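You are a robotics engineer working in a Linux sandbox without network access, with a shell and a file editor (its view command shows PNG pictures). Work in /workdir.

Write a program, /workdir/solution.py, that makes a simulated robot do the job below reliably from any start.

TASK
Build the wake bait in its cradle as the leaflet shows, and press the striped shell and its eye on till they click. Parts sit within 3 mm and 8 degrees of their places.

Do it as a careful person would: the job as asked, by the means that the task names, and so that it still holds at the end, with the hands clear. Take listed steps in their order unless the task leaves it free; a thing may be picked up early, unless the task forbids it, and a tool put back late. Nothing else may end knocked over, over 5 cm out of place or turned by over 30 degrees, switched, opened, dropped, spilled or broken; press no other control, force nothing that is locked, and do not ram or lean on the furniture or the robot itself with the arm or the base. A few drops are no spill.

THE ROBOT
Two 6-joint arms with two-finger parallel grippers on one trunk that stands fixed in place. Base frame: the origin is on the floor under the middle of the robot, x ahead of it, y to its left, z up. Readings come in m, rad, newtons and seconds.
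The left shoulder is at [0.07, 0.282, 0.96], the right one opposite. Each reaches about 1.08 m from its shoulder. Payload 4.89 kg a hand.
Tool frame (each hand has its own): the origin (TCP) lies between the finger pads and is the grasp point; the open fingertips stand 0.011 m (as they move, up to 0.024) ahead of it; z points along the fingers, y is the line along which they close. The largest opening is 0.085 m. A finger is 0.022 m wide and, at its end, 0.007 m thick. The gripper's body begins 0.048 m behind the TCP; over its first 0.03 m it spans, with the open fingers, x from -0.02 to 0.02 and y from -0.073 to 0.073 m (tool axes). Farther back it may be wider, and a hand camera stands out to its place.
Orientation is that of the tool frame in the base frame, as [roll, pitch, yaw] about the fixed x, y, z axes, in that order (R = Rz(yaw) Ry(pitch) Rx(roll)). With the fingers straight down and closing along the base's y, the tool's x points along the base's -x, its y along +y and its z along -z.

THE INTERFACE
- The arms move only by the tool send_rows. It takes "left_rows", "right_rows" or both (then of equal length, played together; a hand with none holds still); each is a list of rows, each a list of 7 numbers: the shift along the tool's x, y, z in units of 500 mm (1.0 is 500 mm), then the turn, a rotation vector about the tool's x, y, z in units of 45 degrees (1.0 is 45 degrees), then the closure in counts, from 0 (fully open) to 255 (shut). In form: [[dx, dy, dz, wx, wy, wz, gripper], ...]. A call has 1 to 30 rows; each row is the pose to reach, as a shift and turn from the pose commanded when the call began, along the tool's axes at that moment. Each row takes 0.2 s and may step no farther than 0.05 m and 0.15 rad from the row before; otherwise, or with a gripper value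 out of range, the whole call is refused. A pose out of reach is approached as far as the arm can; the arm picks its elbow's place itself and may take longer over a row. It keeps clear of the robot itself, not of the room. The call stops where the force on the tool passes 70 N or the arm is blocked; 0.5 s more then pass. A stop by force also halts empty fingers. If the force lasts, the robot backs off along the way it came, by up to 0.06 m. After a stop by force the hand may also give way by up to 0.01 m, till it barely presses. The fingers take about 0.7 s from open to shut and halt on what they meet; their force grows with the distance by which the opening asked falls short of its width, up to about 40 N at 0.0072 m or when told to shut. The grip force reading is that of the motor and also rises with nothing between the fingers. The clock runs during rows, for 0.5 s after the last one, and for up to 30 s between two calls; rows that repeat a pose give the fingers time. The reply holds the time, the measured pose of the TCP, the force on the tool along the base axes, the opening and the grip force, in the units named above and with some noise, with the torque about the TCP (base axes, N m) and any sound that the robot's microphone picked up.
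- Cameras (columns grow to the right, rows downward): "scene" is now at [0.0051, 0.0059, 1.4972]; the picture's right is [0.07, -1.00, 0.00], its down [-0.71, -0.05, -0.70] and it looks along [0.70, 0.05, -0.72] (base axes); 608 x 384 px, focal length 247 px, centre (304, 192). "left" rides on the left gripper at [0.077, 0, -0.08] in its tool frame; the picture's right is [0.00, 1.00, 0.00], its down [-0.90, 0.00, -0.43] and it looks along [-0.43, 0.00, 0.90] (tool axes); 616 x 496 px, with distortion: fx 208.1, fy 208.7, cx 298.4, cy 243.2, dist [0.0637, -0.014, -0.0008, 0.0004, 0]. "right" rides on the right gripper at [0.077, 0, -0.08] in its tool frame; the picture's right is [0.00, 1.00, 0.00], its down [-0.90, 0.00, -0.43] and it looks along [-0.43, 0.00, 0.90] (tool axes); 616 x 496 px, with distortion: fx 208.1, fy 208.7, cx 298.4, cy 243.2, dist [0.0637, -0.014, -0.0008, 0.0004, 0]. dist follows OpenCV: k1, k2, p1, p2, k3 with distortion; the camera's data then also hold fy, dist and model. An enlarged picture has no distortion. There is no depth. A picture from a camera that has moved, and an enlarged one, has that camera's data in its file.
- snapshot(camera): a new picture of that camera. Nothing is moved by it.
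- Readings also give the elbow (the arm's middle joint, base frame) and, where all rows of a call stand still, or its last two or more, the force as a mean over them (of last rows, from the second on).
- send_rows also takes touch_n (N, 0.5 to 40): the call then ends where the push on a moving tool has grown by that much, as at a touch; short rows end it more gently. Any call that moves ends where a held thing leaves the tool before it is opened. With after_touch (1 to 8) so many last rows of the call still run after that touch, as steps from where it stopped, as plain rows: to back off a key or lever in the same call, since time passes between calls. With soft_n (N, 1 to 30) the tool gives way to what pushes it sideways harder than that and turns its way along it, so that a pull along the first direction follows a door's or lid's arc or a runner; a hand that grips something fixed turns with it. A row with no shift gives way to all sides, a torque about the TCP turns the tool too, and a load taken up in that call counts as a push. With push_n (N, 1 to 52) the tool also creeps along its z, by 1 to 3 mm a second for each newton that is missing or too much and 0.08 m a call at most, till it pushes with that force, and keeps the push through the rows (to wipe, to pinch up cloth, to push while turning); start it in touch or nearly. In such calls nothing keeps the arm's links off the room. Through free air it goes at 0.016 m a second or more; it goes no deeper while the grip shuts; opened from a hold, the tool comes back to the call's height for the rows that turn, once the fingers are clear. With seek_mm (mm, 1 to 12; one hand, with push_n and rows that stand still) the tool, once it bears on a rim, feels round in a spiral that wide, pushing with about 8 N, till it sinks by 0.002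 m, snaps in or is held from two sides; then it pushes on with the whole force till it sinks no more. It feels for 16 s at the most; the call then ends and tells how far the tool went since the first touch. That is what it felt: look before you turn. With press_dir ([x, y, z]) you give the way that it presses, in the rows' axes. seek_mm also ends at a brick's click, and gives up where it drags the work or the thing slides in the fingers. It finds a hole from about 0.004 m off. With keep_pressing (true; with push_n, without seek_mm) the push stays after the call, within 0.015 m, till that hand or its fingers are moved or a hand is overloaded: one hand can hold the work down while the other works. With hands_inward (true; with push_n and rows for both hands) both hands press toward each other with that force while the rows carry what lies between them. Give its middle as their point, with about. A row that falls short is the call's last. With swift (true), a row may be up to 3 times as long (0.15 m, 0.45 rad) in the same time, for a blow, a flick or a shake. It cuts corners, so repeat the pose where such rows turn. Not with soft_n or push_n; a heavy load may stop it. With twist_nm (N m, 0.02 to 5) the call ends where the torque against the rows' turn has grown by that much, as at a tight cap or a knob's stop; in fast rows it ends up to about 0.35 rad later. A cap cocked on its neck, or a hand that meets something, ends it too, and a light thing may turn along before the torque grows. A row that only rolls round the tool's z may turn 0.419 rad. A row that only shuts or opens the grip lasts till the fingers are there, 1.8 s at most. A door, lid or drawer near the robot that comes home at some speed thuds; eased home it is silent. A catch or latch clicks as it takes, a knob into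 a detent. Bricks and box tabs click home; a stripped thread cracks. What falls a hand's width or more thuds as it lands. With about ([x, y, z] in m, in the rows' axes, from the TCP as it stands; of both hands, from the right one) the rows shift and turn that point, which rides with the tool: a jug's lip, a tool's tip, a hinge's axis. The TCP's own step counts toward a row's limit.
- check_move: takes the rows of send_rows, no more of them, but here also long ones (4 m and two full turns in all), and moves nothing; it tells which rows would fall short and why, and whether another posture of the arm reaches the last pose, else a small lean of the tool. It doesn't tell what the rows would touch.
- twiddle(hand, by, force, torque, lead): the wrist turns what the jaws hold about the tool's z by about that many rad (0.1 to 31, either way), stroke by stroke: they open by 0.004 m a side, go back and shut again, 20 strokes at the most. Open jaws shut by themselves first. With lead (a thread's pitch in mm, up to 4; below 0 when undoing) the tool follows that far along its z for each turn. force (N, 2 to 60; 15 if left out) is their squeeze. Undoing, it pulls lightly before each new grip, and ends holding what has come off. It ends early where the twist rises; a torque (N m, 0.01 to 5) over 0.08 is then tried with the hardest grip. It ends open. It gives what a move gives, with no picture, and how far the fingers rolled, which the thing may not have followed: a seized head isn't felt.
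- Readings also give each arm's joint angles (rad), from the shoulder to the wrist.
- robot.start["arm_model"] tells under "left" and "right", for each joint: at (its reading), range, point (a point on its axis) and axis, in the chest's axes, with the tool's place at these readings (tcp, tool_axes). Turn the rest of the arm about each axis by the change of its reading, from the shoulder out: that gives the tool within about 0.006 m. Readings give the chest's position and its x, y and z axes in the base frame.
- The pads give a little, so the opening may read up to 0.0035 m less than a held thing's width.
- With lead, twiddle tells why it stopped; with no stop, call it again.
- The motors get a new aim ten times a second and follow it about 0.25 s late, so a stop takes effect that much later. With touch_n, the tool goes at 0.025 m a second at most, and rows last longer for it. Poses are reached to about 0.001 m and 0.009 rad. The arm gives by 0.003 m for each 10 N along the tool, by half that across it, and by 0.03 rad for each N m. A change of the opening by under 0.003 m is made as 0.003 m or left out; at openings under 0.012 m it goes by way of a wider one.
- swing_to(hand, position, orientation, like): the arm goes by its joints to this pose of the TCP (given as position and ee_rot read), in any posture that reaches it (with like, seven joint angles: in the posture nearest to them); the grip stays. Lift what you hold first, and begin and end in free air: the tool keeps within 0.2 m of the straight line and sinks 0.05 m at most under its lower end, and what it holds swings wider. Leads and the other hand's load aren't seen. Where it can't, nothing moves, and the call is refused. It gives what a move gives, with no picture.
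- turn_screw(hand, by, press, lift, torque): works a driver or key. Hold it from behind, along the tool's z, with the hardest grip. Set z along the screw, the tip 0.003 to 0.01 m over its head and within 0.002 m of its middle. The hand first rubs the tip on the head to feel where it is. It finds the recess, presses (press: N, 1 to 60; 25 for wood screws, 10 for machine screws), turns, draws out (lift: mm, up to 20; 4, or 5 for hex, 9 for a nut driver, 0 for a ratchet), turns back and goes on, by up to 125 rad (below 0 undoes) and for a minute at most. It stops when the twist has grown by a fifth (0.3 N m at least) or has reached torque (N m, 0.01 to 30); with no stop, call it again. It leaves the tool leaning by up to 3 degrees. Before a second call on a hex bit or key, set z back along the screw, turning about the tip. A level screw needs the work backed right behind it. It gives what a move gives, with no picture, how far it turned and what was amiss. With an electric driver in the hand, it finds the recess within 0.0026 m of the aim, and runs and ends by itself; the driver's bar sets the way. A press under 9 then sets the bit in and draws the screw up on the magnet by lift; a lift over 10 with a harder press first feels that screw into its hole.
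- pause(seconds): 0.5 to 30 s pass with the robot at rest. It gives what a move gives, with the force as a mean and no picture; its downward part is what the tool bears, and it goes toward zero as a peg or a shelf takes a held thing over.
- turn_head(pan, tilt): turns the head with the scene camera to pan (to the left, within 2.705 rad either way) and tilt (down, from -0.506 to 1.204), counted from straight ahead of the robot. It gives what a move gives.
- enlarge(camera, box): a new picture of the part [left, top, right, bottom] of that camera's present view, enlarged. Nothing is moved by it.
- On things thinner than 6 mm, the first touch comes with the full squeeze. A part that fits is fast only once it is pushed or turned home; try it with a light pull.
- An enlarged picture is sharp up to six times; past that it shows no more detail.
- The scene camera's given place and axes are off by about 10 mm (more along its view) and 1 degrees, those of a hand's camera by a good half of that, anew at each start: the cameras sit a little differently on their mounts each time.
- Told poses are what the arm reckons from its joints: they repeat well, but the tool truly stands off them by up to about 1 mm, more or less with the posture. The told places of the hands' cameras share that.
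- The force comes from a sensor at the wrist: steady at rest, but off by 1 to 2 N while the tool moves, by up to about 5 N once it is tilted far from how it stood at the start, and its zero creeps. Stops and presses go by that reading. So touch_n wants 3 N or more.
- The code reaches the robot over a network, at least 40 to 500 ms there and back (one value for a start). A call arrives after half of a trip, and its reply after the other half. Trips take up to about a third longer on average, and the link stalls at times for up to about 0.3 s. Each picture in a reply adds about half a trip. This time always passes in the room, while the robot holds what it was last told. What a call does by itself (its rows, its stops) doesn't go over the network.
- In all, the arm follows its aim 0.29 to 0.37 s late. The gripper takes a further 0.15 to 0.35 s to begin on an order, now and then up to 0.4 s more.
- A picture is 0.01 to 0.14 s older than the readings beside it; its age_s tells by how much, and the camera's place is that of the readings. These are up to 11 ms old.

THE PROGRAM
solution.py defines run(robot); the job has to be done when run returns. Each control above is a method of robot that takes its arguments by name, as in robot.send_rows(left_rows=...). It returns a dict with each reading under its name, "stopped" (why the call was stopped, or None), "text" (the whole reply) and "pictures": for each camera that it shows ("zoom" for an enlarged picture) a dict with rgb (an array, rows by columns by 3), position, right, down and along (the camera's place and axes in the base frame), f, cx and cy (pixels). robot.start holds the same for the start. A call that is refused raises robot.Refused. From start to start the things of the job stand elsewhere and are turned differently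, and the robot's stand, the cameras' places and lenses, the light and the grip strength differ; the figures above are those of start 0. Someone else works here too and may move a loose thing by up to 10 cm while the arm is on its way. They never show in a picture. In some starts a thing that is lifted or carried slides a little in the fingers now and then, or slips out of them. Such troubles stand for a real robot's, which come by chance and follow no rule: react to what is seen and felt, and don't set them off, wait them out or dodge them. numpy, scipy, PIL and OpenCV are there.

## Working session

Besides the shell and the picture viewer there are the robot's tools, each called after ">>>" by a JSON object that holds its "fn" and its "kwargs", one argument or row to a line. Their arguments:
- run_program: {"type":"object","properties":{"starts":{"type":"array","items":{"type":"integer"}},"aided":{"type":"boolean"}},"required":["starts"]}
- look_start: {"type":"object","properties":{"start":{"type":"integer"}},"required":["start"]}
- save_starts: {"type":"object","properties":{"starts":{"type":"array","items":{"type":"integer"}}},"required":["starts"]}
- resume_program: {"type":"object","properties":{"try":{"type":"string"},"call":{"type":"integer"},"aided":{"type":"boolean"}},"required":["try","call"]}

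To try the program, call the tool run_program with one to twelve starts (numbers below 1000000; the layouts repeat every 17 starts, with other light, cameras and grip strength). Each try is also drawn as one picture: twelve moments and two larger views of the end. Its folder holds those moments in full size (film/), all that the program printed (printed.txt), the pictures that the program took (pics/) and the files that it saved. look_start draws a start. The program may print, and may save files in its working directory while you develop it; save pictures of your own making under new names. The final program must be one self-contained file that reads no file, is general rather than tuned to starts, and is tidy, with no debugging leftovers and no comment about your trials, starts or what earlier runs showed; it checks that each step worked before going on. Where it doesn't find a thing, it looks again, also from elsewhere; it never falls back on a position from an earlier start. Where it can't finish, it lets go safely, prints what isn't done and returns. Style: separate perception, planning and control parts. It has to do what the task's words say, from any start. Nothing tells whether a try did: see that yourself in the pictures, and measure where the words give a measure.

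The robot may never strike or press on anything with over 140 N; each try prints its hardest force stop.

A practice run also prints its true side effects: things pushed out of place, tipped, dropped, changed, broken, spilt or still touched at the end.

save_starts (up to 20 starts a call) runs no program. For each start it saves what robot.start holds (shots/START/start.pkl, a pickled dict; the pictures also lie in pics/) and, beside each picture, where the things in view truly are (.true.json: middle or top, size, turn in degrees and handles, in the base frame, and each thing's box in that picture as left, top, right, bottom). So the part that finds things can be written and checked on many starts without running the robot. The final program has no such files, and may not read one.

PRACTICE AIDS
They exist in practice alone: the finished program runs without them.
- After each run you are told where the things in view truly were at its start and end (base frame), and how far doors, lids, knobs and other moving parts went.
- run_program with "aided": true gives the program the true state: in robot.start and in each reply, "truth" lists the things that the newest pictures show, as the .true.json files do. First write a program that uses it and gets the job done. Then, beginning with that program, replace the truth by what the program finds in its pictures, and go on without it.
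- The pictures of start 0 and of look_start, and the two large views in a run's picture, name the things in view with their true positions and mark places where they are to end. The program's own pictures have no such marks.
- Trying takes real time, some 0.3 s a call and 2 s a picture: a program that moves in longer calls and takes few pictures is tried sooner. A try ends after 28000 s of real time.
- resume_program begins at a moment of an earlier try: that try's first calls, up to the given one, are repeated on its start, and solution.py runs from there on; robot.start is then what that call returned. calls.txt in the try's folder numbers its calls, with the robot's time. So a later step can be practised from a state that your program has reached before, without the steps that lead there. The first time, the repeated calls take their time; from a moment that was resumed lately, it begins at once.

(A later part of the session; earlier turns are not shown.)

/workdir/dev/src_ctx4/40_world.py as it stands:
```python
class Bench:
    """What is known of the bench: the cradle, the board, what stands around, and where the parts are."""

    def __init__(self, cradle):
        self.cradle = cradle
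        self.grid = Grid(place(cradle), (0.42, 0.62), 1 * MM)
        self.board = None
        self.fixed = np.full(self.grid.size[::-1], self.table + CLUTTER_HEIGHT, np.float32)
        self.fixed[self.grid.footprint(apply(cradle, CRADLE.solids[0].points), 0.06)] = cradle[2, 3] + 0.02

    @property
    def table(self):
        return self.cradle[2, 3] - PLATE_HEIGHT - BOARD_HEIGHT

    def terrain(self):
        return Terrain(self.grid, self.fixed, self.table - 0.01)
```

```bash
cd /workdir; cat src/30_view.py src/34_fit.py src/36_bench.py src/38_parts.py
```

```text
# ======================================================================================
# Perception: pictures
# ======================================================================================

def camera_pose(picture):
    axes = np.transpose([picture["right"], picture["down"], picture["along"]])
    return pose(picture["position"], Rotation.from_matrix(axes).as_matrix())


def ramp(value, zero, one):
    return np.clip((value - zero) / (one - zero), 0, 1)


def blur(image, sigma):
    return cv2.GaussianBlur(image, (0, 0), sigma)


def sample(image, pixels):
    """Image values between the pixels."""
    flat = np.ascontiguousarray(pixels.reshape(-1, pixels.shape[-2], 2), np.float32)
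    values = cv2.remap(image, flat, None, cv2.INTER_LINEAR, borderMode=cv2.BORDER_REPLICATE)
    return values.reshape(pixels.shape[:-1] + image.shape[2:])


# Membership in a colour class, from red over green (a), green over blue (b) and brightness.
# All three are logarithmic and counted from the colour of the kit's board.
TINTS = {
    "blue": lambda a, b, light: ramp(a + b, -0.18, -0.3) * ramp(b, -0.06, -0.14),
    "board": lambda a, b, light: ramp(b, 0.13, 0.07) * ramp(light, 0.55, 0.35) * ramp(a - b, -0.3, -0.2) * ramp(a, 0.2, 0.1),
    "red": lambda a, b, light: ramp(a - 0.5 * b, 0.3, 0.55) * ramp(b, 0.8, 0.5),
    "brass": lambda a, b, light: ramp(b - 1.2 * a, 0.22, 0.42) * ramp(a, 0.06, 0.16) * ramp(a, 0.58, 0.43),
    "wood": lambda a, b, light: ramp(a, 0.14, 0.22) * ramp(a, 0.7, 0.5) * ramp(b, 0.18, 0.28) * ramp(b - 1.2 * a, 0.42, 0.22),
    "lime": lambda a, b, light: ramp(b - 1.5 * a, 0.16, 0.27) * ramp(a, -0.2, -0.1) * ramp(a, 0.2, 0.12) * ramp(b, 0.8, 0.6),
    "paint": lambda a, b, light: ramp(b, 0.45, 0.7),
    "white": lambda a, b, light: ramp(light, 0.3, 0.55) * ramp(np.hypot(a - 0.07, b - 0.12), 0.22, 0.14),
    "grey": lambda a, b, light: ramp(np.hypot(a - 0.05, b - 0.07), 0.33, 0.2) * ramp(light, 0.8, 0.55),
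}


class View:
    """A picture without distortion, with the pose of its camera and the images derived from it."""

    def __init__(self, picture, lens=None, blockers=()):
        self.rgb, self.f = picture["rgb"], picture["f"]
        self.centre = np.array([picture["cx"], picture["cy"]]) - 0.5
        self.told, self.lens, self.blockers = camera_pose(picture), lens, list(blockers)
        self.tints = {}

    @property
    def camera(self):
        return self.told @ self.lens.correction if self.lens else self.told

    @property
    def origin(self):
        return place(self.camera)

    def project(self, points):
        local = (points - self.origin) @ self.camera[:3, :3]
        return self.f * local[..., :2] / np.maximum(local[..., 2:], 1e-3) + self.centre

    def pixel_size(self, point):
        return max((point - self.origin) @ self.camera[:3, 2], 0.01) / self.f

    def inside(self, pixels, border=2):
        return ((pixels >= border) & (pixels < np.array(self.rgb.shape[1::-1]) - 1 - border)).all(-1)

    def sees(self, points):
        pixels = self.project(points)
        return self.inside(pixels) & (sample(self.open, pixels[None])[0] > 0.5)

    def open(self):
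        """1 where the camera's own hand is not in the way, else not a number."""
        mask = np.ones(self.rgb.shape[:2], np.float32)
        for solid, where in self.blockers:
            cv2.fillConvexPoly(mask, cv2.convexHull(self.project(apply(where, solid.points)).astype(np.int32)), 0)
        return np.where(cv2.erode(mask, np.ones((9, 9))) > 0, mask, np.nan)

    def soft(self):
        return blur(self.rgb.astype(np.float32), 0.8)

    def colour(self):
        """Red over green, green over blue, and brightness, counted from the board's."""
        red, green, blue = cv2.split(np.log(self.soft + 10) - (self.lens.board_colour if self.lens else 0))
        return red - green, green - blue, green

    def tint(self, name):
        if name not in self.tints:
            self.tints[name] = TINTS[name](*self.colour()).astype(np.float32)
        return self.tints[name]

    def overhead(self, image, grid, height):
        """An image of this view laid onto a level grid; not a number where the view does not reach."""
        to_camera = self.camera[:3, :3].T @ np.c_[grid.cell * X, grid.cell * Y, grid.point(0, 0, height) - self.origin]
        to_pixels = np.array([[self.f, 0, self.centre[0]], [0, self.f, self.centre[1]], [0, 0, 1]])
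        return cv2.warpPerspective((image.T * self.open.T).T, to_pixels @ to_camera, grid.size,
                                   flags=cv2.WARP_INVERSE_MAP | cv2.INTER_LINEAR, borderValue=[np.nan] * 3)


class HandCamera:
    """A hand's camera: its optics, its told mount, and the corrections found for its mount and colours."""

    def __init__(self, picture, tool):
        self.optics = {key: picture[key] for key in ("f", "fy", "cx", "cy", "dist")}
        self.size = np.array(picture["rgb"].shape[1::-1])
        self.told_mount = inv(tool) @ camera_pose(picture)
        self.correction = np.eye(4)
        self.board_colour = np.zeros(3, np.float32)

    @property
    def mount(self):
        return self.told_mount @ self.correction

    def frame(self, tool, target, span):
        """The box of the raw picture that shows the given width around a point."""
        local = apply(inv(tool @ self.mount), target)
        flat = local[:2] / local[2]
        square, optics = flat @ flat, self.optics
        bend = 1 + optics["dist"][0] * square + optics["dist"][1] * square ** 2
        middle = flat * bend * [optics["f"], optics["fy"]] + [optics["cx"], optics["cy"]]
        half = self.size / 2 * np.clip(span * optics["f"] / local[2] / self.size[0], 1 / 6.1, 0.9)
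        middle = np.clip(middle, half, self.size - half)
        return [int(round(v)) for v in (*(middle - half), *(middle + half))]

    def view(self, picture, tool, opening):
        return View(picture, self, [(box(*bounds), tool) for bounds in hand_blocks(opening) if bounds[2][1] > -80])


# ======================================================================================
# Perception: fitting shapes to edges
# ======================================================================================

@dataclass
class Marks:
    """Points on a thing's visible edges and lines in one view, with the edge's direction and the picture's direction across it."""
    points: np.ndarray
    along: np.ndarray
    across: np.ndarray
    kind: np.ndarray


SILHOUETTE, RIM, LINE = range(3)
POSTURE_ERROR = 0.7 * MM


def marks(shape, at, view, step, blockers=()):
    viewpoint = apply(inv(at), view.origin)
    loops = [(solid.silhouette(viewpoint), SILHOUETTE, solid) for solid in shape.solids[:shape.outlined]]
    loops += [(loop, RIM, None) for loop, normal in shape.rims if unit(viewpoint - loop.mean(0)) @ normal > 0.15]
    loops += [(loop, LINE, None) for loop in shape.lines]
    pieces = []
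    for loop, kind, owner in loops:
        points, along = trace(loop, step)
        seen = np.ones(len(points), bool)
        for solid in shape.solids:
            if solid is not owner:
                seen &= ~solid.hides(points, viewpoint, 0.2 * MM if kind == SILHOUETTE else -0.2 * MM)
        pieces.append(np.c_[points, along, np.full(len(points), kind)][seen])
    table = np.vstack(pieces)
    points = apply(at, table[:, :3])
    pixels = view.project(points)
    along = unit(view.project(apply(at, table[:, :3] + 1e-4 * table[:, 3:6])) - pixels)
    seen = view.inside(pixels)
    for solid, where in (*view.blockers, *blockers):
        back = inv(where)
        seen &= ~solid.hides(apply(back, points), apply(back, view.origin), 0.6 * MM)
    return Marks(table[seen, :3], table[seen, 3:6], np.c_[-along[:, 1], along[:, 0]][seen], table[seen, 6].astype(int))


def probe(view, found, at, reach, tint=None, slip=0):
    """Search across each mark for its edge or line: where that lies in the picture, and how sure it is (0 to 1)."""
    size = view.pixel_size(place(at))
    pixels = view.project(apply(at, found.points)) + slip / size
    reach = max(reach / size, 1.5)
    pitch, width = max(0.5, reach / 16), max(0.9, 0.6 * MM / size)
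    offsets = np.arange(-np.ceil((reach + 3 * width) / pitch), np.ceil((reach + 3 * width) / pitch) + 1) * pitch
    comb = pixels[:, None] + offsets[:, None] * found.across[:, None]
    beside = found.across[:, None, ::-1] * [1.5, -1.5]
    profile = (sample(view.soft, comb + beside) + sample(view.soft, comb - beside)) / 2
    level = 30 + ndimage.gaussian_filter1d(profile.mean(2), 3 / pitch, axis=1)
    slope = ndimage.gaussian_filter1d(profile, max(0.8 / pitch, 1), axis=1, order=1)
    response = np.linalg.norm(slope, axis=2) / min(pitch, 0.8) / level
    if tint:
        inner = sample(view.tint(tint), comb - max(2.0, 0.5 * MM / size) * found.across[:, None])
        response *= np.where((found.kind == SILHOUETTE)[:, None], 0.1 + 0.9 * inner, 1)
    ridge = -ndimage.gaussian_filter1d(profile.mean(2), width / pitch, axis=1, order=2) * width / pitch ** 2 / level
    response = np.where((found.kind == LINE)[:, None], 2 * width * ridge.clip(0), response)
    peaks = (response >= np.roll(response, 1, 1)) & (response >= np.roll(response, -1, 1)) & (abs(offsets) <= reach)
    best = (np.sqrt(response) * peaks * np.exp(-0.5 * (offsets / reach) ** 2)).argmax(1).clip(1, len(offsets) - 2)
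    rows = np.arange(len(best))
    before, peak, after = (response[rows, best + i] for i in (-1, 0, 1))
    offset = offsets[best] + pitch * np.clip(0.5 * (before - after) / np.minimum(before - 2 * peak + after, -1e-9), -1, 1)
    sure = ramp(peak, 0.012, 0.05) * peaks[rows, best]
    return pixels + offset[:, None] * found.across, sure


@dataclass(eq=False)
class Fit:
    """A thing's fitted pose, the share of its marks that the pictures bear out, and its score in a search."""
    shape: Shape
    pose: np.ndarray
    support: float
    likeness: float = 0.0


def fit(shape, at, views, reaches, slack, blockers=(), frame=np.eye(4)):
    """Fit a shape's pose to the edges in some views, which may each be a little off against the others.

    The search narrows through the reaches (mm). Slack tells how far the guess may be off,
    along (mm) and about (degrees) the axes of the frame.
    """
    guess, axes, slips = at, np.kron(np.eye(2), frame[:3, :3].T), np.zeros((len(views), 2))
    stiffness = block_diag(axes.T @ np.diag(1 / np.r_[np.array(slack[:3]) * MM, np.radians(slack[3:])] ** 2) @ axes,
                           np.eye(slips.size) / (POSTURE_ERROR if len(views) > 1 else 1e-6) ** 2)
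    step = float(np.clip(np.ptp(shape.solids[0].points) / 70, 0.7 * MM, 1.6 * MM))
    votes = []
    for reach in np.array(reaches) * MM:
        tint = shape.tint if reach > 2.5 * MM else None
        clues = [(i, view, marks(shape, at, view, step, blockers)) for i, view in enumerate(views)]
        clues = [(i, view, found, *probe(view, found, at, reach, tint, slips[i])) for i, view, found in clues if len(found.points) >= 10]
        if not clues:
            return Fit(shape, at, 0.0)
        for narrowing in (1, 0.7, 0.5, 0.3):
            matrix, votes = stiffness.copy(), []
            pull = stiffness @ np.r_[place(guess) - place(at), rotvec(guess @ inv(at)), -slips.ravel()]
            for i, view, found, edges, sure in clues:
                points, size = apply(at, found.points), view.pixel_size(place(at))
                pixels = view.project(points)
                miss = (((edges - pixels) * size - slips[i]) * found.across).sum(1)
                rate = np.stack([((view.project(points + 1e-5 * axis) - pixels) * found.across).sum(1)
                                 for axis in (X, Y, Z)], 1) * size / 1e-5
                rate = np.c_[rate, np.cross(points - place(at), rate), np.kron(np.eye(len(views))[i], found.across)]
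                scale = max(reach * narrowing / 2, 0.6 * size, 0.08 * MM)
                weight = sure / (1 + (miss / scale) ** 2) ** 2 / (3 * scale) ** 2
                matrix += rate.T @ (rate * weight[:, None])
                pull += rate.T @ (miss * weight)
                votes.append(sure * (abs(miss) < max(1.2 * size, 0.3 * MM)))
            change = np.linalg.solve(matrix, pull)
            at, slips = nudged(at, change[:6]), slips + change[6:].reshape(-1, 2)
    return Fit(shape, at, float(np.concatenate(votes).mean()))


def sighting(view, cradle):
    """The cradle's marks in a view, with the places in the picture where they were found."""
    found = marks(CRADLE, cradle, view, 2 * MM)
    edges, sure = probe(view, found, cradle, 0.8 * MM)
    return view, found.points[sure > 0.5], found.across[sure > 0.5], edges[sure > 0.5]


def calibrate(sightings, guess):
    """Correct the hand cameras' mounts so that all sightings agree on a level cradle; returns its pose and the scatter left."""
    lenses = list(dict.fromkeys(view.lens for view, *_ in sightings))

    def misses(change):
        at = nudged(guess, change[:6])
        for lens, step in zip(lenses, change[6:].reshape(-1, 6)):
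            lens.correction = nudged(np.eye(4), step)
        out = [((view.project(apply(at, points)) - edges) * across).sum(1) * view.pixel_size(place(at)) / MM
               for view, points, across, edges in sightings]
        return np.concatenate(out + [change[6:] * 10, 1500 * at[2, :2]])

    rough = least_squares(misses, np.zeros(6 + 6 * len(lenses)), x_scale=1e-3).x
    exact = least_squares(misses, rough, loss="soft_l1", f_scale=0.15, x_scale=1e-3).x
    return level(nudged(guess, exact[:6])), np.percentile(abs(misses(exact)), 90) * MM


# ======================================================================================
# Perception: the bench and the large things on it
# ======================================================================================

def consensus(layers, least=1):
    """The mean of overhead images where at least so many views reach, else 0."""
    count = np.isfinite(layers).sum(0)
    return np.where(count >= least, np.nansum(layers, 0) / np.maximum(count, 1), 0).astype(np.float32)


def morphed(mask, operation, disc):
    return cv2.morphologyEx(mask.astype(np.uint8), operation, disc) > 0


def find_large(shape, views, grid, height, slack, allowed=True):
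    """Fit the board, the cradle or a shell where its outline best holds its colour; the slack is that of its height."""
    colour = consensus([view.overhead(view.tint(shape.tint), grid, height) for view in views])
    body = shape.solids[0].points
    stencil, turns, scores = Grid((0, 0), (np.ptp(body) // grid.cell // 1.5 + 6) * grid.cell, grid.cell), spins(90)[:45], []
    for at in turns:
        inside, grown = (stencil.footprint(apply(at, body), margin) for margin in (0, 15 * MM))
        kernel = inside / inside.sum() - 0.7 * (grown & ~inside) / (grown & ~inside).sum()
        scores.append(cv2.filter2D(colour, -1, kernel, borderType=cv2.BORDER_CONSTANT) * allowed)
    i, row, column = np.unravel_index(np.argmax(scores), np.shape(scores))
    guess = pose(grid.point(column, row, height)) @ turns[i]
    reaches = [reach for reach in (12, 6, 3, 1.5, 0.8) if reach * MM > 0.8 * views[0].pixel_size(place(guess))]
    fits = [fit(shape, guess @ flip, views, reaches, (20, 20, slack, slack / 4, slack / 4, 10)) for flip in spins(2)]
    return max(fits, key=lambda each: each.support)


def median_colour(views, points):
    """The logarithmic colour that most of the points show."""
    colours = np.vstack([sample(view.soft, view.project(points)[None])[0][view.sees(points)] for view in views])
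    return np.log(np.median(colours, 0) + 10)


def stands(views, grid, board):
    """The cells on which the wooden stands are; the lip counts with the stand that it hides."""
    layers = [consensus([view.overhead(view.tint("wood") + view.tint("lime"), grid, board[2, 3] + height) for view in views], 2)
              for height in (0.5 * FIXTURE_HEIGHT, 0.9 * FIXTURE_HEIGHT)]
    mask = morphed((np.max(layers, 0) > 0.65) & grid.footprint(apply(board, BOARD_EDGE)), cv2.MORPH_OPEN, grid.disc(2 * MM))
    return morphed(mask, cv2.MORPH_CLOSE, grid.disc(3 * MM))


def bare_table(views, grid, board):
    """The cells where the views show the same green as right around the board."""
    rim = trace(apply(board, BOARD_EDGE + np.sign(BOARD_EDGE) * 15 * MM), 5 * MM)[0] - BOARD_HEIGHT * Z
    layers = []
    for view in views:
        a, b, light = view.colour()
        colour, seen = blur(np.dstack([(b - a) / 2, light]), 2.5), view.sees(rim)
        if seen.sum() > 20:
            green, light = cv2.split(colour - np.median(sample(colour, view.project(rim[seen])[None])[0], 0))
            layers.append(view.overhead(ramp(abs(green), 0.026, 0.018) * ramp(light, -0.6, -0.4), grid, rim[0, 2]))
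    return consensus(layers) > 0.4


def clutter(free, grid):
    """The cells of the large things that stand on the table, from those that are seen to be free."""
    free = morphed(free, cv2.MORPH_OPEN, grid.disc(4 * MM))
    front = np.argmax(free.mean(0) > 0.3)
    taken = ~free & (np.arange(free.shape[1]) > front)
    return morphed(morphed(taken, cv2.MORPH_OPEN, grid.disc(18 * MM)), cv2.MORPH_DILATE, grid.disc(2 * MM))


# ======================================================================================
# Perception: the small parts
# ======================================================================================

class Sheet:
    """A view laid onto a level grid, with its edges as vectors of twice their angle."""

    def __init__(self, view, grid, height):
        self.view, self.grid, self.height = view, grid, height
        smoothing = 0.4 * grid.cell * view.f / (view.origin[2] - height)
        colour = view.overhead(np.log(blur(view.soft, max(smoothing, 0.3)) + 20), grid, height)
        dx, dy = (cv2.Sobel(colour, cv2.CV_32F, *order) / 8 for order in ((1, 0), (0, 1)))
        edges = np.dstack([(dx * dx - dy * dy).sum(2), (2 * dx * dy).sum(2)])
        self.reached = np.isfinite(edges[..., 0])
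        self.edges = blur(np.nan_to_num(edges / (np.hypot(edges[..., :1], edges[..., 1:]) + 0.04 ** 2)), 0.7)

    def cells(self, points):
        """Where points appear on the sheet."""
        rays = points - self.view.origin
        return self.grid.cells(self.view.origin + rays * (self.height - self.view.origin[2]) / rays[..., 2:])

    def lifted(self, image, height):
        """An image on the sheet as it would lie at another height."""
        corner, step = self.cells(np.array([self.grid.point(0, 0, height), self.grid.point(1, 1, height)]))
        return cv2.warpAffine(image, np.c_[np.diag(step - corner), corner], self.grid.size,
                              flags=cv2.WARP_INVERSE_MAP | cv2.INTER_LINEAR, borderValue=np.nan)

    def roundness(self):
        """How far the edges run round each cell like those of a small part, on all sides alike."""
        n = np.arange(-14 * MM, 14.1 * MM, self.grid.cell)
        angle, ring = np.arctan2(n[:, None], n), np.exp(-0.5 * ((np.hypot(n, n[:, None]) - 6.6 * MM) / (2.3 * MM)) ** 2)
        waves = [np.cos(2 * angle), np.sin(2 * angle), np.cos(angle), np.sin(angle), 1]
        *harmonics, mean = (sum(cv2.filter2D(self.edges[..., i], -1, wave * waves[i] * ring / ring.sum()) for i in (0, 1))
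                            for wave in waves)
        return (mean - np.maximum(0.7 * np.hypot(*harmonics[:2]), np.hypot(*harmonics[2:]))).clip(0)

    def match(self, shape, at, offsets):
        """How well the shape's marks meet edges, for its pose shifted by each offset."""
        found = marks(shape, at, self.view, 1.5 * MM)
        if len(found.points) < 8:
            return np.zeros(len(offsets))
        cells = self.cells(apply(at, found.points))
        along = self.cells(apply(at, found.points + 1e-4 * found.along)) - cells
        angle = 2 * np.arctan2(along[:, 0], -along[:, 1])
        edges = sample(self.edges, cells + (self.cells(place(at) + offsets) - self.cells(place(at)))[:, None])
        wave = np.c_[np.cos(angle), np.sin(angle)].astype(np.float32)
        met = (edges[..., 0] * wave[:, 0] + edges[..., 1] * wave[:, 1]).clip(-0.2, 0.6)
        return met.mean(1) - 0.7 * np.linalg.norm(met @ (wave - wave.mean(0)), axis=1) / len(wave)


def spots(tint, sheets, ground, allowed):
    """The places where all sheets show something small of this colour, the clearest first."""
    grid, cues = sheets[0].grid, []
    for sheet in sheets:
        colour = np.nan_to_num(sheet.view.overhead(sheet.view.tint(tint), grid, sheet.height))
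        cue = blur(colour, 5 * MM / grid.cell) if tint == LIP.tint else blur(colour, 2 * MM / grid.cell) * sheet.roundness
        cues.append(np.where(sheet.reached, cue, np.nan).astype(np.float32))
    heights = np.arange(ground.min() + 6 * MM, ground.max() + 26 * MM, 3 * MM)
    layers = np.array([consensus([sheet.lifted(cue, height) for sheet, cue in zip(sheets, cues)], 2) * (height > ground + 5 * MM)
                       for height in heights])
    best = layers.max(0) * allowed
    rows, columns = np.nonzero((best == cv2.dilate(best, grid.disc(7 * MM))) & (best > 0.03))
    order = np.argsort(-best[rows, columns])
    return [grid.point(column, row, heights[layers[:, row, column].argmax()]) for row, column in zip(rows[order], columns[order])]


PLUG_RESTS = tilts(((0.7, 8), (np.pi / 2, 24)))[:-12]
RESTS = {
    SLUG: np.delete(PLUG_RESTS, range(1, 9), 0), BARREL: PLUG_RESTS, BALL: tilts(()),
    EYE: pairs(tilts(((0.5, 6), (1.0, 10), (1.4, 12))), FLIPS),
    LIP: pairs(spins(36), turn(Y, [0, np.pi / 2])),
}


def matches(shape, sheets, poses, across, heights):
    """Each pose at the best of some offsets, with its score, the best first. Each sheet may be off by one step."""
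    offsets = corners(across, across, heights)
    scores = np.array([[sheet.match(shape, at, offsets) for at in poses] for sheet in sheets])
    scores = scores.reshape(-1, len(across), len(across), len(heights))
    scores = (0.3 * scores + 0.7 * ndimage.maximum_filter(scores, (1, 3, 3, 1))).reshape(len(sheets), len(poses), -1).mean(0)
    return [(pose(offsets[scores[i].argmax()]) @ poses[i], scores[i].max()) for i in np.argsort(-scores.max(1))]


def lowest(shape, at):
    return apply(at, shape.bulk)[..., 2].min(-1)


def coloured(shape, at, views):
    """How far the views show a shape's own colour at a pose (0 to 1)."""
    body = shape.solids[0]
    inner = apply(at, body.middle + 0.75 * (body.points - body.middle))
    share = np.median([sample(view.tint(shape.tint), view.project(inner)[None]).mean() for view in views])
    return ramp(share, 0.35, 0.75) if shape.tint == "grey" else ramp(share, 0.1, 0.4)


def recognise(shape, sheets, spot, floor, close):
    """The best pose for a small part that rests on or a little above the floor near a spot; close views get a wider search."""
    sheets = sorted(sheets, key=lambda sheet: np.linalg.norm(sheet.view.origin - spot) + ~sheet.view.sees(spot[None])[0])[:4]
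    sheets = sheets[:max(2, sum(sheet.view.sees(spot[None])[0] for sheet in sheets))]
    views, body = [sheet.view for sheet in sheets], BARREL if shape is HANGER else shape
    rests = [shift(*spot[:2], floor - lowest(body, rest)) @ rest for rest in RESTS[body]]
    steps = 8 if close or shape is LIP else 4
    across = np.arange(-steps, steps + 1) * (2 if shape is LIP else 1.4) * MM

    def refined(shape, at):
        return fit(shape, at, views, (2, 1.2, 0.7), (3, 3, 3, 20, 20, 20))

    fits = []
    for at, score in matches(body, sheets, rests, across, np.arange(0, FIXTURE_HEIGHT, 2 * MM))[:5 if close else 1]:
        fits.append(refined(body, at))
        fits[-1].likeness = score * coloured(body, fits[-1].pose, views)
    found = max(fits, key=lambda each: each.likeness * each.support)
    if shape is not HANGER:
        return found
    turned = found.pose @ spins(60)
    low = lowest(HANGER, turned)
    wires = matches(BARE_WIRE, sheets, turned[low > min(floor, low.max()) - 4 * MM], np.arange(-1, 2) * MM, [0])
    best = max((refined(HANGER, at) for at, _ in wires[:5 if close else 1]), key=lambda each: each.support)
    return Fit(HANGER, best.pose, best.support, found.likeness)


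KINDS = ((HANGER,), (EYE,), (LIP,), (SLUG, BALL))


def identify(kind, sheets, spot, floor, close=False):
    """The likeliest of some shapes of one colour near a spot."""
    return max((recognise(shape, sheets, spot, floor, close) for shape in kind), key=lambda found: found.likeness * found.support ** close)


def candidates(kind, sheets, ground, allowed, count):
    """What may be small parts of a kind, the likeliest first and none twice."""
    grid, kept = sheets[0].grid, []
    found = [identify(kind, sheets, spot, ground[grid.index(spot)]) for spot in spots(kind[0].tint, sheets, ground, allowed)[:count]]
    for each in sorted(found, key=lambda each: -each.likeness):
        if each.likeness > 0.1 and all(distance(each.pose, other.pose) > 8 * MM for other in kept):
            kept.append(each)
    return kept
```

```bash
cd /workdir; cat src/40_world.py src/50_kin.py src/55_grips.py
```

```text
# ======================================================================================
# Perception: what is known of the bench
# ======================================================================================

class Bench:
    """The cradle, the board, what stands around them, the loose parts, and the parts that are built in."""

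    def __init__(self, cradle):
        self.cradle, self.lure = cradle, cradle @ shift(z=SHELL_DEPTH)
        self.board = shift(*cradle[:2, 3], cradle[2, 3] - PLATE_HEIGHT)
        self.grid = Grid(place(cradle), 0.5, 10 * MM)
        self.flat = np.full(self.grid.size[::-1], self.table, np.float32)
        self.fixed = self.flat + CLUTTER_HEIGHT
        self.loose, self.built, self.clicked = [], [], []

    @property
    def table(self):
        return self.board[2, 3] - BOARD_HEIGHT

    def move_cradle(self, cradle):
        self.cradle, self.lure = cradle, cradle @ inv(self.cradle) @ self.lure

    def lay_out(self, board):
        """Map the board and the table around it."""
        self.board = board
        self.grid = Grid(place(board), (np.ptp(apply(board, BOARD_EDGE)[:, :2], axis=0) / 2 + 0.13).round(3), MM)
        self.flat = np.where(self.under(BOARD, board), board[2, 3], self.table).astype(np.float32)
        self.fixed = self.flat + CLUTTER_HEIGHT

    def furnish(self, views):
        """Map the stands on the board and the large things around it."""
        covered = self.under(BOARD, self.board, 6 * MM) | self.under(CRADLE, self.cradle, 8 * MM)
        for part in self.loose:
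            covered |= self.under(part.shape, part.pose, 10 * MM)
        taken = clutter(bare_table(views, self.grid, self.board) | covered, self.grid) & ~covered
        behind = np.arange(self.grid.size[0]) > self.grid.cells(apply(self.board, BOARD_EDGE))[:, 0].max()
        wooden = stands(views, self.grid, self.board)
        for shape, at in self.things():
            if shape in (POCKETED, STRIPED):
                wooden &= ~self.under(shape, at, 8 * MM)
        self.fixed = self.flat + (taken * np.where(behind, LEAFLET_HEIGHT, CLUTTER_HEIGHT) + wooden * FIXTURE_HEIGHT).astype(np.float32)

    def under(self, shape, at, margin=0.0):
        return self.grid.footprint(apply(at, shape.bulk), margin)

    def seat(self, step):
        """Where a part rests in the lure; one that has still to be pressed home stands a little proud."""
        return self.lure @ shift(z=MM * (step.crown is not None and step not in self.clicked)) @ step.seat

    def pending(self):
        return [step for step in STEPS if step not in (self.built if step.crown is None else self.clicked)]

    def things(self):
        """The shapes on the board with their poses."""
        return ([(CRADLE, self.cradle)] + [(step.shape, self.seat(step)) for step in self.built]
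                + [(part.shape, part.pose) for part in self.loose])

    def heaped(self, heights, things):
        heights = heights.copy()
        for shape, at in things:
            for body in shape.bodies:
                cells, tops = body.roof(at, self.grid)
                heights[cells] = np.maximum(heights[cells], tops)
        return heights

    def ground(self):
        """The heights of the surfaces on which a small part may lie."""
        plate = np.where(self.under(CRADLE, self.cradle), self.cradle[2, 3], self.flat).astype(np.float32)
        return self.heaped(plate, [thing for thing in self.things() if thing[0] is POCKETED])

    def floor_under(self, part):
        """The height of the surface on which a part rests, its stand left aside."""
        points = apply(part.pose, part.shape.bulk)
        levels = self.ground()[self.grid.index(points)]
        return max(levels[levels < points[:, 2].min() + 3 * MM], default=self.table)

    def open_to_search(self, ground):
        """The cells where a small part may lie that is not yet known."""
        allowed = self.fixed < ground + 2 * FIXTURE_HEIGHT
        allowed[:, :int(self.grid.cells(apply(self.board, BOARD_EDGE))[:, 0].min() - 60)] = False
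        for peg in apply(self.cradle, PEGS):
            allowed &= ~self.grid.footprint(circle(8 * MM, peg))
        for shape, at in self.things()[1:]:
            for loop in POCKETS if shape is POCKETED else [shape.bulk]:
                allowed &= ~self.grid.footprint(apply(at, loop), 3 * MM)
        return allowed

    def add(self, part):
        """Enter a loose part; one that is above the ground has a stand under it."""
        points = apply(part.pose, part.shape.bulk)
        if part.shape is BALL and points[:, 2].min() > self.floor_under(part) + 6 * MM:
            self.fixed[self.grid.footprint(circle(5 * MM, place(part.pose)))] = points[:, 2].min() + 2 * MM
        self.loose.append(part)

    def missing(self, shape):
        """How many parts of a shape are neither built in nor known to lie about."""
        return sum(step.shape is shape for step in STEPS) - sum(each is shape for each, _ in self.things())

    def heights(self, without=None):
        """The height of everything, or of everything but one loose part."""
        if without is None:
            return self.heaped(self.fixed, self.things())
        fixed = np.where(self.under(without.shape, without.pose, MM), self.flat, self.fixed)
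        return self.heaped(fixed, [thing for thing in self.things() if thing[1] is not without.pose])


# ======================================================================================
# Planning: reach, clearance and paths
# ======================================================================================

class Kinematics:
    """Closed-form joint angles of one arm in its elbow-up posture."""

    def __init__(self, model, chest):
        moving = [0, 1, 3, 4, 5, 6]
        points, axes = np.array(model["point"])[moving] + chest, unit(np.array(model["axis"])[moving])
        tcp, ahead = np.array(model["tcp"]) + chest, np.array(model["tool_axes"][2])
        self.limits = np.array(model["range"])[moving]
        self.base = points[0]
        self.upper, self.fore = (np.linalg.norm(np.cross(points[i + 1] - points[i], axes[1])) for i in (1, 2))
        self.link = abs((points[5] - points[4]) @ axes[4])
        self.hand = (tcp - points[4]) @ ahead
        self.offset = (tcp - self.hand * ahead - self.base) @ axes[1]
        self.mirror = np.sign(axes[0][2])

    def solve(self, tool):
        """For tool poses: the room left to the limits (m), the shoulder's pan, the hand's roll, and the wrist's joints."""
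        ahead = tool[..., :3, 2]
        wrist = place(tool) - self.hand * ahead
        v = wrist - self.base
        pan = np.arctan2(v[..., 1], v[..., 0]) - np.arcsin(np.clip(self.offset / np.hypot(v[..., 0], v[..., 1]), -1, 1))
        forward = np.stack([np.cos(pan), np.sin(pan), 0 * pan], -1)
        side = np.cross(Z, forward)
        link = unit(np.cross(ahead, side))
        inner = wrist - self.link * link
        out, up = ((inner - self.base) * forward).sum(-1), (inner - self.base)[..., 2]
        span = np.hypot(out, up)
        roll = np.arctan2(-(tool[..., :3, 0] * np.cross(link, ahead)).sum(-1), -(tool[..., :3, 0] * link).sum(-1))
        room = np.minimum.reduce([self.upper + self.fore - span, span - 0.25,
                                  0.1 * (self.limits[5, 1] - abs(roll)),
                                  0.1 * (0.93 - abs((ahead * side).sum(-1)))])
        outer = inner - self.offset * side
        joints = np.stack([wrist, inner, outer, outer + 0.2 * (self.base + 0.1 * Z - outer)], -2)
        return room, pan, roll, joints

    def room(self, tool):
        return self.solve(tool)[0]

    def split(self, tool):
        """A tool pose as its lean (a rotation vector) and its yaw, unwound the way the wrist has to turn."""
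        lean = swing(-Z, tool[..., :3, 2])
        _, pan, roll, _ = self.solve(tool)
        near = pan + roll
        return rotvec(lean), near + wrap(heading(inv(lean) @ tool @ DOWN) - near)

    def between(self, start, goal, step, turn_step):
        """Poses on the way from start to goal, the goal included."""
        (lean0, yaw0), (lean1, yaw1) = self.split(start), self.split(goal)
        travel = place(goal) - place(start)
        angle = np.linalg.norm(lean1 - lean0) + abs(yaw1 - yaw0)
        count = max(1, int(np.ceil(max(np.linalg.norm(travel) / step, angle / turn_step))))
        s = np.arange(1, count + 1) / count
        rot = turn(lean0 + s[:, None] * (lean1 - lean0)) @ tool_turn(yaw0 + s * (yaw1 - yaw0))
        return pose(place(start) + s[:, None] * travel, rot[:, :3, :3])


class Terrain:
    """Heights of what stands on the bench, for asking how near a point comes to anything above a floor level."""

    RADII = np.array([0, 1, 2, 3, 4, 6, 8, 11, 15, 20, 26]) * MM

    def __init__(self, grid, heights, floor):
        self.grid, self.floor = grid, floor
        levels = [np.where(heights > floor + 1.5 * MM, heights, 0).astype(np.float32)]
        for radius, last in zip(self.RADII[1:], self.RADII):
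            source, growth = (levels[0], radius) if radius < 5 * MM else (levels[-1], radius - last)
            levels.append(cv2.dilate(source, grid.disc(growth)))
        self.levels = np.stack(levels, -1)
        self.sideways = np.r_[0, self.RADII[:-1] + grid.cell / 2]

    def gap(self, points):
        rows, columns = self.grid.index(points)
        gaps = np.full(rows.shape, self.RADII[-1])
        near = points[..., 2] < self.levels[rows, columns, -1] + self.RADII[-1]
        above = points[near][:, 2:] - self.levels[rows[near], columns[near]]
        gaps[near] = np.hypot(self.sideways, above.clip(0)).min(1)
        return gaps

    def clearance(self, kin, tools, opening, sweep=0.0):
        """How near the hand and wrist come to anything, for each tool pose."""
        points, berths = hand_points(round(opening / MM), round(sweep / MM))
        wrist = (kin.solve(tools)[3][:, :, None] + WRIST_BULGE).reshape(len(tools), -1, 3)
        return np.minimum((self.gap(apply(tools, points)) - berths).min(1), self.gap(wrist).min(1) - 10 * MM)


def cheapest(costs, size=60):
    """The indices of the finite costs from the least upward, in batches."""
    order = np.argsort(costs)[:np.isfinite(costs).sum()]
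    return [order[i:i + size] for i in range(0, len(order), size)]


def arm_cloud(kin, tool, opening):
    """A search tree of points over a hand and its wrist."""
    wrist = (kin.solve(tool)[3][:, None] + np.vstack([WRIST_BULGE, -WRIST_BULGE])).reshape(-1, 3)
    return cKDTree(np.vstack([apply(tool, hand_points(round(opening / MM))[0]), wrist]))


def plan_path(kin, start, goal, opening, terrain, other, load=np.zeros((1, 3))):
    """Tool poses that lead from start to goal clear of the terrain and of the other arm's points.

    The load is given as points in the tool's frame.
    """
    def gaps(tools):
        near = np.vstack([hand_points(round(opening / MM))[0][::7], load])
        apart = other.query(apply(tools, near), distance_upper_bound=0.03)[0].min(1)
        return np.minimum.reduce([terrain.clearance(kin, tools, opening), terrain.gap(apply(tools, load)).min(1), apart])

    def raised(tool, height, retreat):
        return nudged(tool, np.r_[unit((kin.base - place(tool)) * [1, 1, 0]) * retreat + max(height - tool[2, 3], 0) * Z, 0 * X])

    start_gap, goal_gap = gaps(np.array([start, goal]))
    low, high = sorted((start[2, 3], goal[2, 3]))
    heights = [0, *(low + np.array([0.02, 0.045, 0.08, 0.12, 0.17])), high, high + 0.05]
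    for retreat, height in itertools.product((0, 0.06, 0.15, 0.25), sorted(heights)):
        stops = [start, raised(start, height, 0), raised(start, height, retreat),
                 raised(goal, height, retreat), raised(goal, height, 0), goal]
        if retreat > 0.1:
            stops[1], stops[4] = raised(start, start[2, 3] + 0.02, 0), raised(goal, goal[2, 3] + 0.02, 0)
        legs = [(a, b) for a, b in zip(stops, stops[1:]) if not np.allclose(a, b)] or [(start, goal)]
        fine = np.vstack([kin.between(a, b, 0.008, 0.06) for a, b in legs])
        if kin.room(fine).min() < min(1 * MM, kin.room(start) - MM):
            continue
        needed = np.minimum.reduce([np.full(len(fine), 12 * MM), start_gap - MM + 0.15 * distance(fine, start),
                                    goal_gap - MM + 0.15 * distance(fine, goal)])
        if (gaps(fine) >= needed).all():
            return np.vstack([[*kin.between(a, b, 0.035, 0.12), b] for a, b in legs])
    raise Trouble("there is no free way for the hand")


def plan_view(kin, mount, yaw, target, direction, reach, terrain, bearing=0.12):
    """A tool pose of about this yaw whose camera sees a target from about the given direction and distance.

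    Bearing is the angle from the tool's z toward the fingers at which the target should appear.
    Returns the pose and its cost, which is infinite if there is none.
    """
    rays = tilts(((0.15, 6), (0.3, 8), (0.5, 10), (0.75, 12)))[:, :3, :3] @ unit(direction)
    open_to_sight = terrain.gap(target + rays[:, None] * np.linspace(0.05, reach, 30)[:, None]).min(1) > 0
    rays = rays[(rays[:, 2] > 0.45) & (open_to_sight | ~open_to_sight.any())]
    turns = pairs(tilts(((0.2, 6), (0.4, 10), (0.6, 12))), spins(24) @ DOWN)[:, :3, :3]
    rays, turns = np.repeat(rays, len(turns), 0), np.tile(turns, (len(rays), 1, 1))
    tools = pose(target + reach * rays - turns @ place(mount), turns)
    local = -np.einsum("nji,nj->ni", turns, rays)
    off = np.hypot(1.5 * (np.arctan2(-local[:, 0], local[:, 2]) - bearing), np.arctan2(local[:, 1], local[:, 2]))
    room, pan, roll, _ = kin.solve(tools)
    cost = (4 * angle_between(rays, direction) + 3 * off ** 2 + 0.5 * angle_between(turns[:, :, 2], -Z)
            + 0.15 * abs(pan + roll - yaw) + 0.3 * ramp(room, 0.03, 0.005))
    for batch in cheapest(np.where((room > 5 * MM) & (off < 0.45), cost, np.inf)):
        free = batch[terrain.clearance(kin, tools[batch], FULL_OPENING) > 14 * MM]
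        if len(free):
            return tools[free[0]], cost[free[0]]
    return None, np.inf


# ======================================================================================
# Planning: grips
# ======================================================================================

@dataclass
class Pinch:
    """Two facing patches of a part that the pads can bear on. Measures are in millimetres and degrees."""
    frames: np.ndarray      # poses in the part's frame: the origin between the patches, y from one to the other
    width: float
    patch: tuple            # its bounds along the frame's x and z
    enough: float           # the share of the patch that makes a sure grip
    leans: range            # of the fingers about y; at 0 they point along -z
    cost: float = 0.0
    span: float = 0.0       # what the open pads have to pass, where that is more than the width


def shell_pinches(patch, enough):
    return [Pinch(shift(x * MM) @ turn(X, roll) @ spins(2), 2 * np.interp(x * MM, *STATIONS.T[:2]) / MM, ((-6, 6), patch), enough,
                  range(-30, 31, 6), 0.025 * abs(x + 8) + 6 * abs(roll))
            for x in (-22, -8, 6, 20) for roll in (0, -0.06, 0.06)]


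HALF, ROUND = range(-90, 91, 10), range(-180, 180, 10)
ENDWISE = turn(X, [np.pi / 2, -np.pi / 2])
PINCHES = {
    POCKETED: shell_pinches((-8, 0), 0.9),
    STRIPED: shell_pinches((1.5, 7), 0.7),
    SLUG: [Pinch(spins(1), 11, ((-1.5, 1.5), (-8, 8)), 0.33, HALF), Pinch(ENDWISE[:1], 18, ((-3, 3), (-3, 3)), 0.8, range(1), 0.5)],
    HANGER: [Pinch(spins(24), 10, ((-1.5, 1.5), (-8, 8)), 0.33, HALF), Pinch(ENDWISE[:1], 18, ((-3, 3), (-3, 3)), 0.8, ROUND, 0.5),
             Pinch(shift(24 * MM) @ ENDWISE[:1], 1.6, ((-4, 4), (-4, 4)), 0.75, ROUND, 0.5),
             Pinch(shift(12 * MM) @ spins(4)[1:2], 34, ((-1.5, 1.5), (-2.5, 2.5)), 0.9, ROUND, 1)],
    BALL: [Pinch(spins(1), 14, ((-1.5, 1.5), (-1.5, 1.5)), 1, range(1))],
    EYE: [Pinch(spins(1), 14, ((-1.5, 1.5), (-2.5, 3)), 0.6, ROUND), Pinch(shift(z=-4.4 * MM)[None], 4.8, ((-1, 1), (-2.1, 1.9)), 0.5, ROUND, 0.3, 14),
          Pinch(ENDWISE, 13, ((-2, 2), (-2, 2)), 1, range(1), 1)],
    LIP: [Pinch(shift(y=-11 * MM) @ spins(4)[1::2], 3, ((-9, 9), (-15, 15)), 0.36, HALF),
          Pinch(shift(y=-14 * MM) @ ENDWISE @ turn(Y, np.pi / 2), 35, ((-4, 4), (-1.5, 1.5)), 0.5, HALF, 1),
          Pinch(shift(y=15 * MM) @ ENDWISE @ turn(Y, np.pi / 2), 15, ((-7, 7), (-1.5, 1.5)), 0.5, HALF, 1)],
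}


@dataclass(eq=False)
class Grips:
    """Tool poses in a part's frame, each with the width held, the width to be passed, and a cost."""
    tools: np.ndarray
    widths: np.ndarray
    spans: np.ndarray
    costs: np.ndarray


@functools.lru_cache(maxsize=None)
def grips_of(shape):
    """All the ways to lay the pads on a shape so that they bear on a patch and snag nothing else of it."""
    sideways = (0, -3, 3, -6, 6, *range(-20, -7, 2), *range(8, 21, 2))
    pads = corners(sideways, (0,), range(-14, 13)) * MM

    def covered(points, margin):
        return (abs(points[:, 0] - pads[:, :1]) < 11 * MM + margin) & (points[:, 2] < pads[:, 2:] + margin)

    rows = []
    for pinch in PINCHES[shape]:
        patch = corners(np.linspace(*pinch.patch[0], 9), (0,), np.linspace(*pinch.patch[1], 21)) * MM
        for lean in np.radians(pinch.leans):
            upright = turn(Y, lean) @ DOWN
            seen = apply(inv(upright), patch)
            share = covered(seen, -MM).mean(1) / pinch.enough
            beside = abs(pads[:, 0] - seen[:, 0].mean())
            costs = pinch.cost + 3 * ramp(share, 1, 0.5) ** 1.5 + 0.1 * share + 35 * beside
            for frame in pinch.frames @ upright:
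                bulk = apply(inv(frame), shape.bulk)
                jutting = bulk[abs(bulk[:, 1]) > (pinch.width / 2 + 1.2) * MM]
                good = (share > 0.55) & (pads[:, 2] < seen[:, 2].max() + 3.5 * MM) & ~covered(jutting, 0.6 * MM).any(1)
                tools = frame @ pose(pads[good] - tip_reach(pinch.width * MM) * Z)
                rows.append((tools, *(np.full(good.sum(), size * MM) for size in (pinch.width, max(pinch.width, pinch.span))),
                             costs[good] + 0.4 * covered(jutting, 1.8 * MM).any(1)[good]))
    return Grips(*map(np.concatenate, zip(*rows)))


@dataclass
class Stance:
    """A hand at a part: the poses of both, and how far the pads are apart when shut and when opened."""
    tool: np.ndarray
    part: np.ndarray
    width: float
    opening: float


def cheaper(*options):
    """The first of the cheapest among some pairs of a cost and a result."""
    return min(options, key=lambda option: option[0])


def best_of(bounds, evaluate, limit=500):
    """The cheapest (cost, result) of an evaluation whose costs never lie under the bounds."""
    best = np.inf, None
    for i in np.argsort(bounds)[:limit]:
        if bounds[i] + 0.03 >= best[0]:
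            break
        best = cheaper(best, evaluate(i))
    return best


def tightness(gap, least, ample):
    """A cost that grows from 0 at an ample gap to 1 at the least one, and is infinite beyond."""
    return np.where(gap < least, np.inf, ramp(gap, ample, least) ** 2)


class Stances:
    """What it costs one hand to hold a part at a given place, for each of some grips.

    Spares are the amounts by which the pads may open. The part may be held higher by up to the drop.
    Tool poses near the shunned ones cost more.
    """

    STEEPEST = 0.76

    def __init__(self, kin, terrain, shape, at, grips, spares, drop=0.0, shunned=()):
        self.kin, self.terrain, self.grips, self.spares = kin, terrain, grips, spares
        parts = at @ SYMMETRIES[shape]
        self.rows, columns = np.nonzero(-grips.tools[:, :3, 2] @ parts[:, 2, :3].T > np.cos(self.STEEPEST))
        tools = parts[columns] @ grips.tools[self.rows]
        tips = apply(tools, fingertips(grips.widths[self.rows], grips.spans[self.rows] + min(spares)))
        height = tips[..., 2].min(1) - terrain.floor
        lift = np.clip(1.8 * MM - height, 0, drop)
        raised = pose(lift[:, None] * Z)
        self.tools, self.parts = raised @ tools, raised @ parts[columns]
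        room = np.minimum(kin.room(self.tools), kin.room(shift(z=0.035) @ self.tools))
        lean, camera_low = angle_between(tools[:, :3, 2], -Z), (-tools[:, 2, 0]).clip(0)
        self.costs = (1.5 * lean ** 2 + 0.3 * lean + 2 * camera_low ** 2 + 3 * abs(tools[:, 2, 1]) * (shape is not BALL) + 150 * lift
                      + 0.6 * tightness(room, 2 * MM, 20 * MM) + 0.6 * tightness(height + lift, 0.6 * MM, 2.2 * MM))
        for tool in shunned:
            self.costs += 1.5 * (distance(tools, tool) < 0.03) * ramp(np.linalg.norm(tools - tool, axis=(1, 2)), 0.9, 0.2)
        possible = np.isfinite(self.costs)
        crowding = 2 * tightness(terrain.gap(tips[possible] + lift[possible, None, None] * Z).min(1), 0.4 * MM, 5 * MM)
        self.bounds = np.full(len(grips.costs), np.inf)
        np.minimum.at(self.bounds, self.rows[possible], self.costs[possible] + crowding)
        self.best = functools.lru_cache(maxsize=None)(self.best)

    def best(self, grip):
        """The cost of a grip with the whole hand taken into account, and its best stance."""
        options, best = np.flatnonzero((self.rows == grip) & np.isfinite(self.costs)), (np.inf, None)
        for spare in self.spares if len(options) else ():
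            width, opening = self.grips.widths[grip], self.grips.spans[grip] + spare
            gaps = self.terrain.clearance(self.kin, self.tools[options], opening, opening - width)
            costs = self.costs[options] + 2 * tightness(gaps, 0.4 * MM, 5 * MM) + 100 * (max(self.spares) - spare)
            if costs.min() < best[0]:
                i = options[costs.argmin()]
                best = costs.min(), Stance(self.tools[i], self.parts[i], width, opening)
        return best
```

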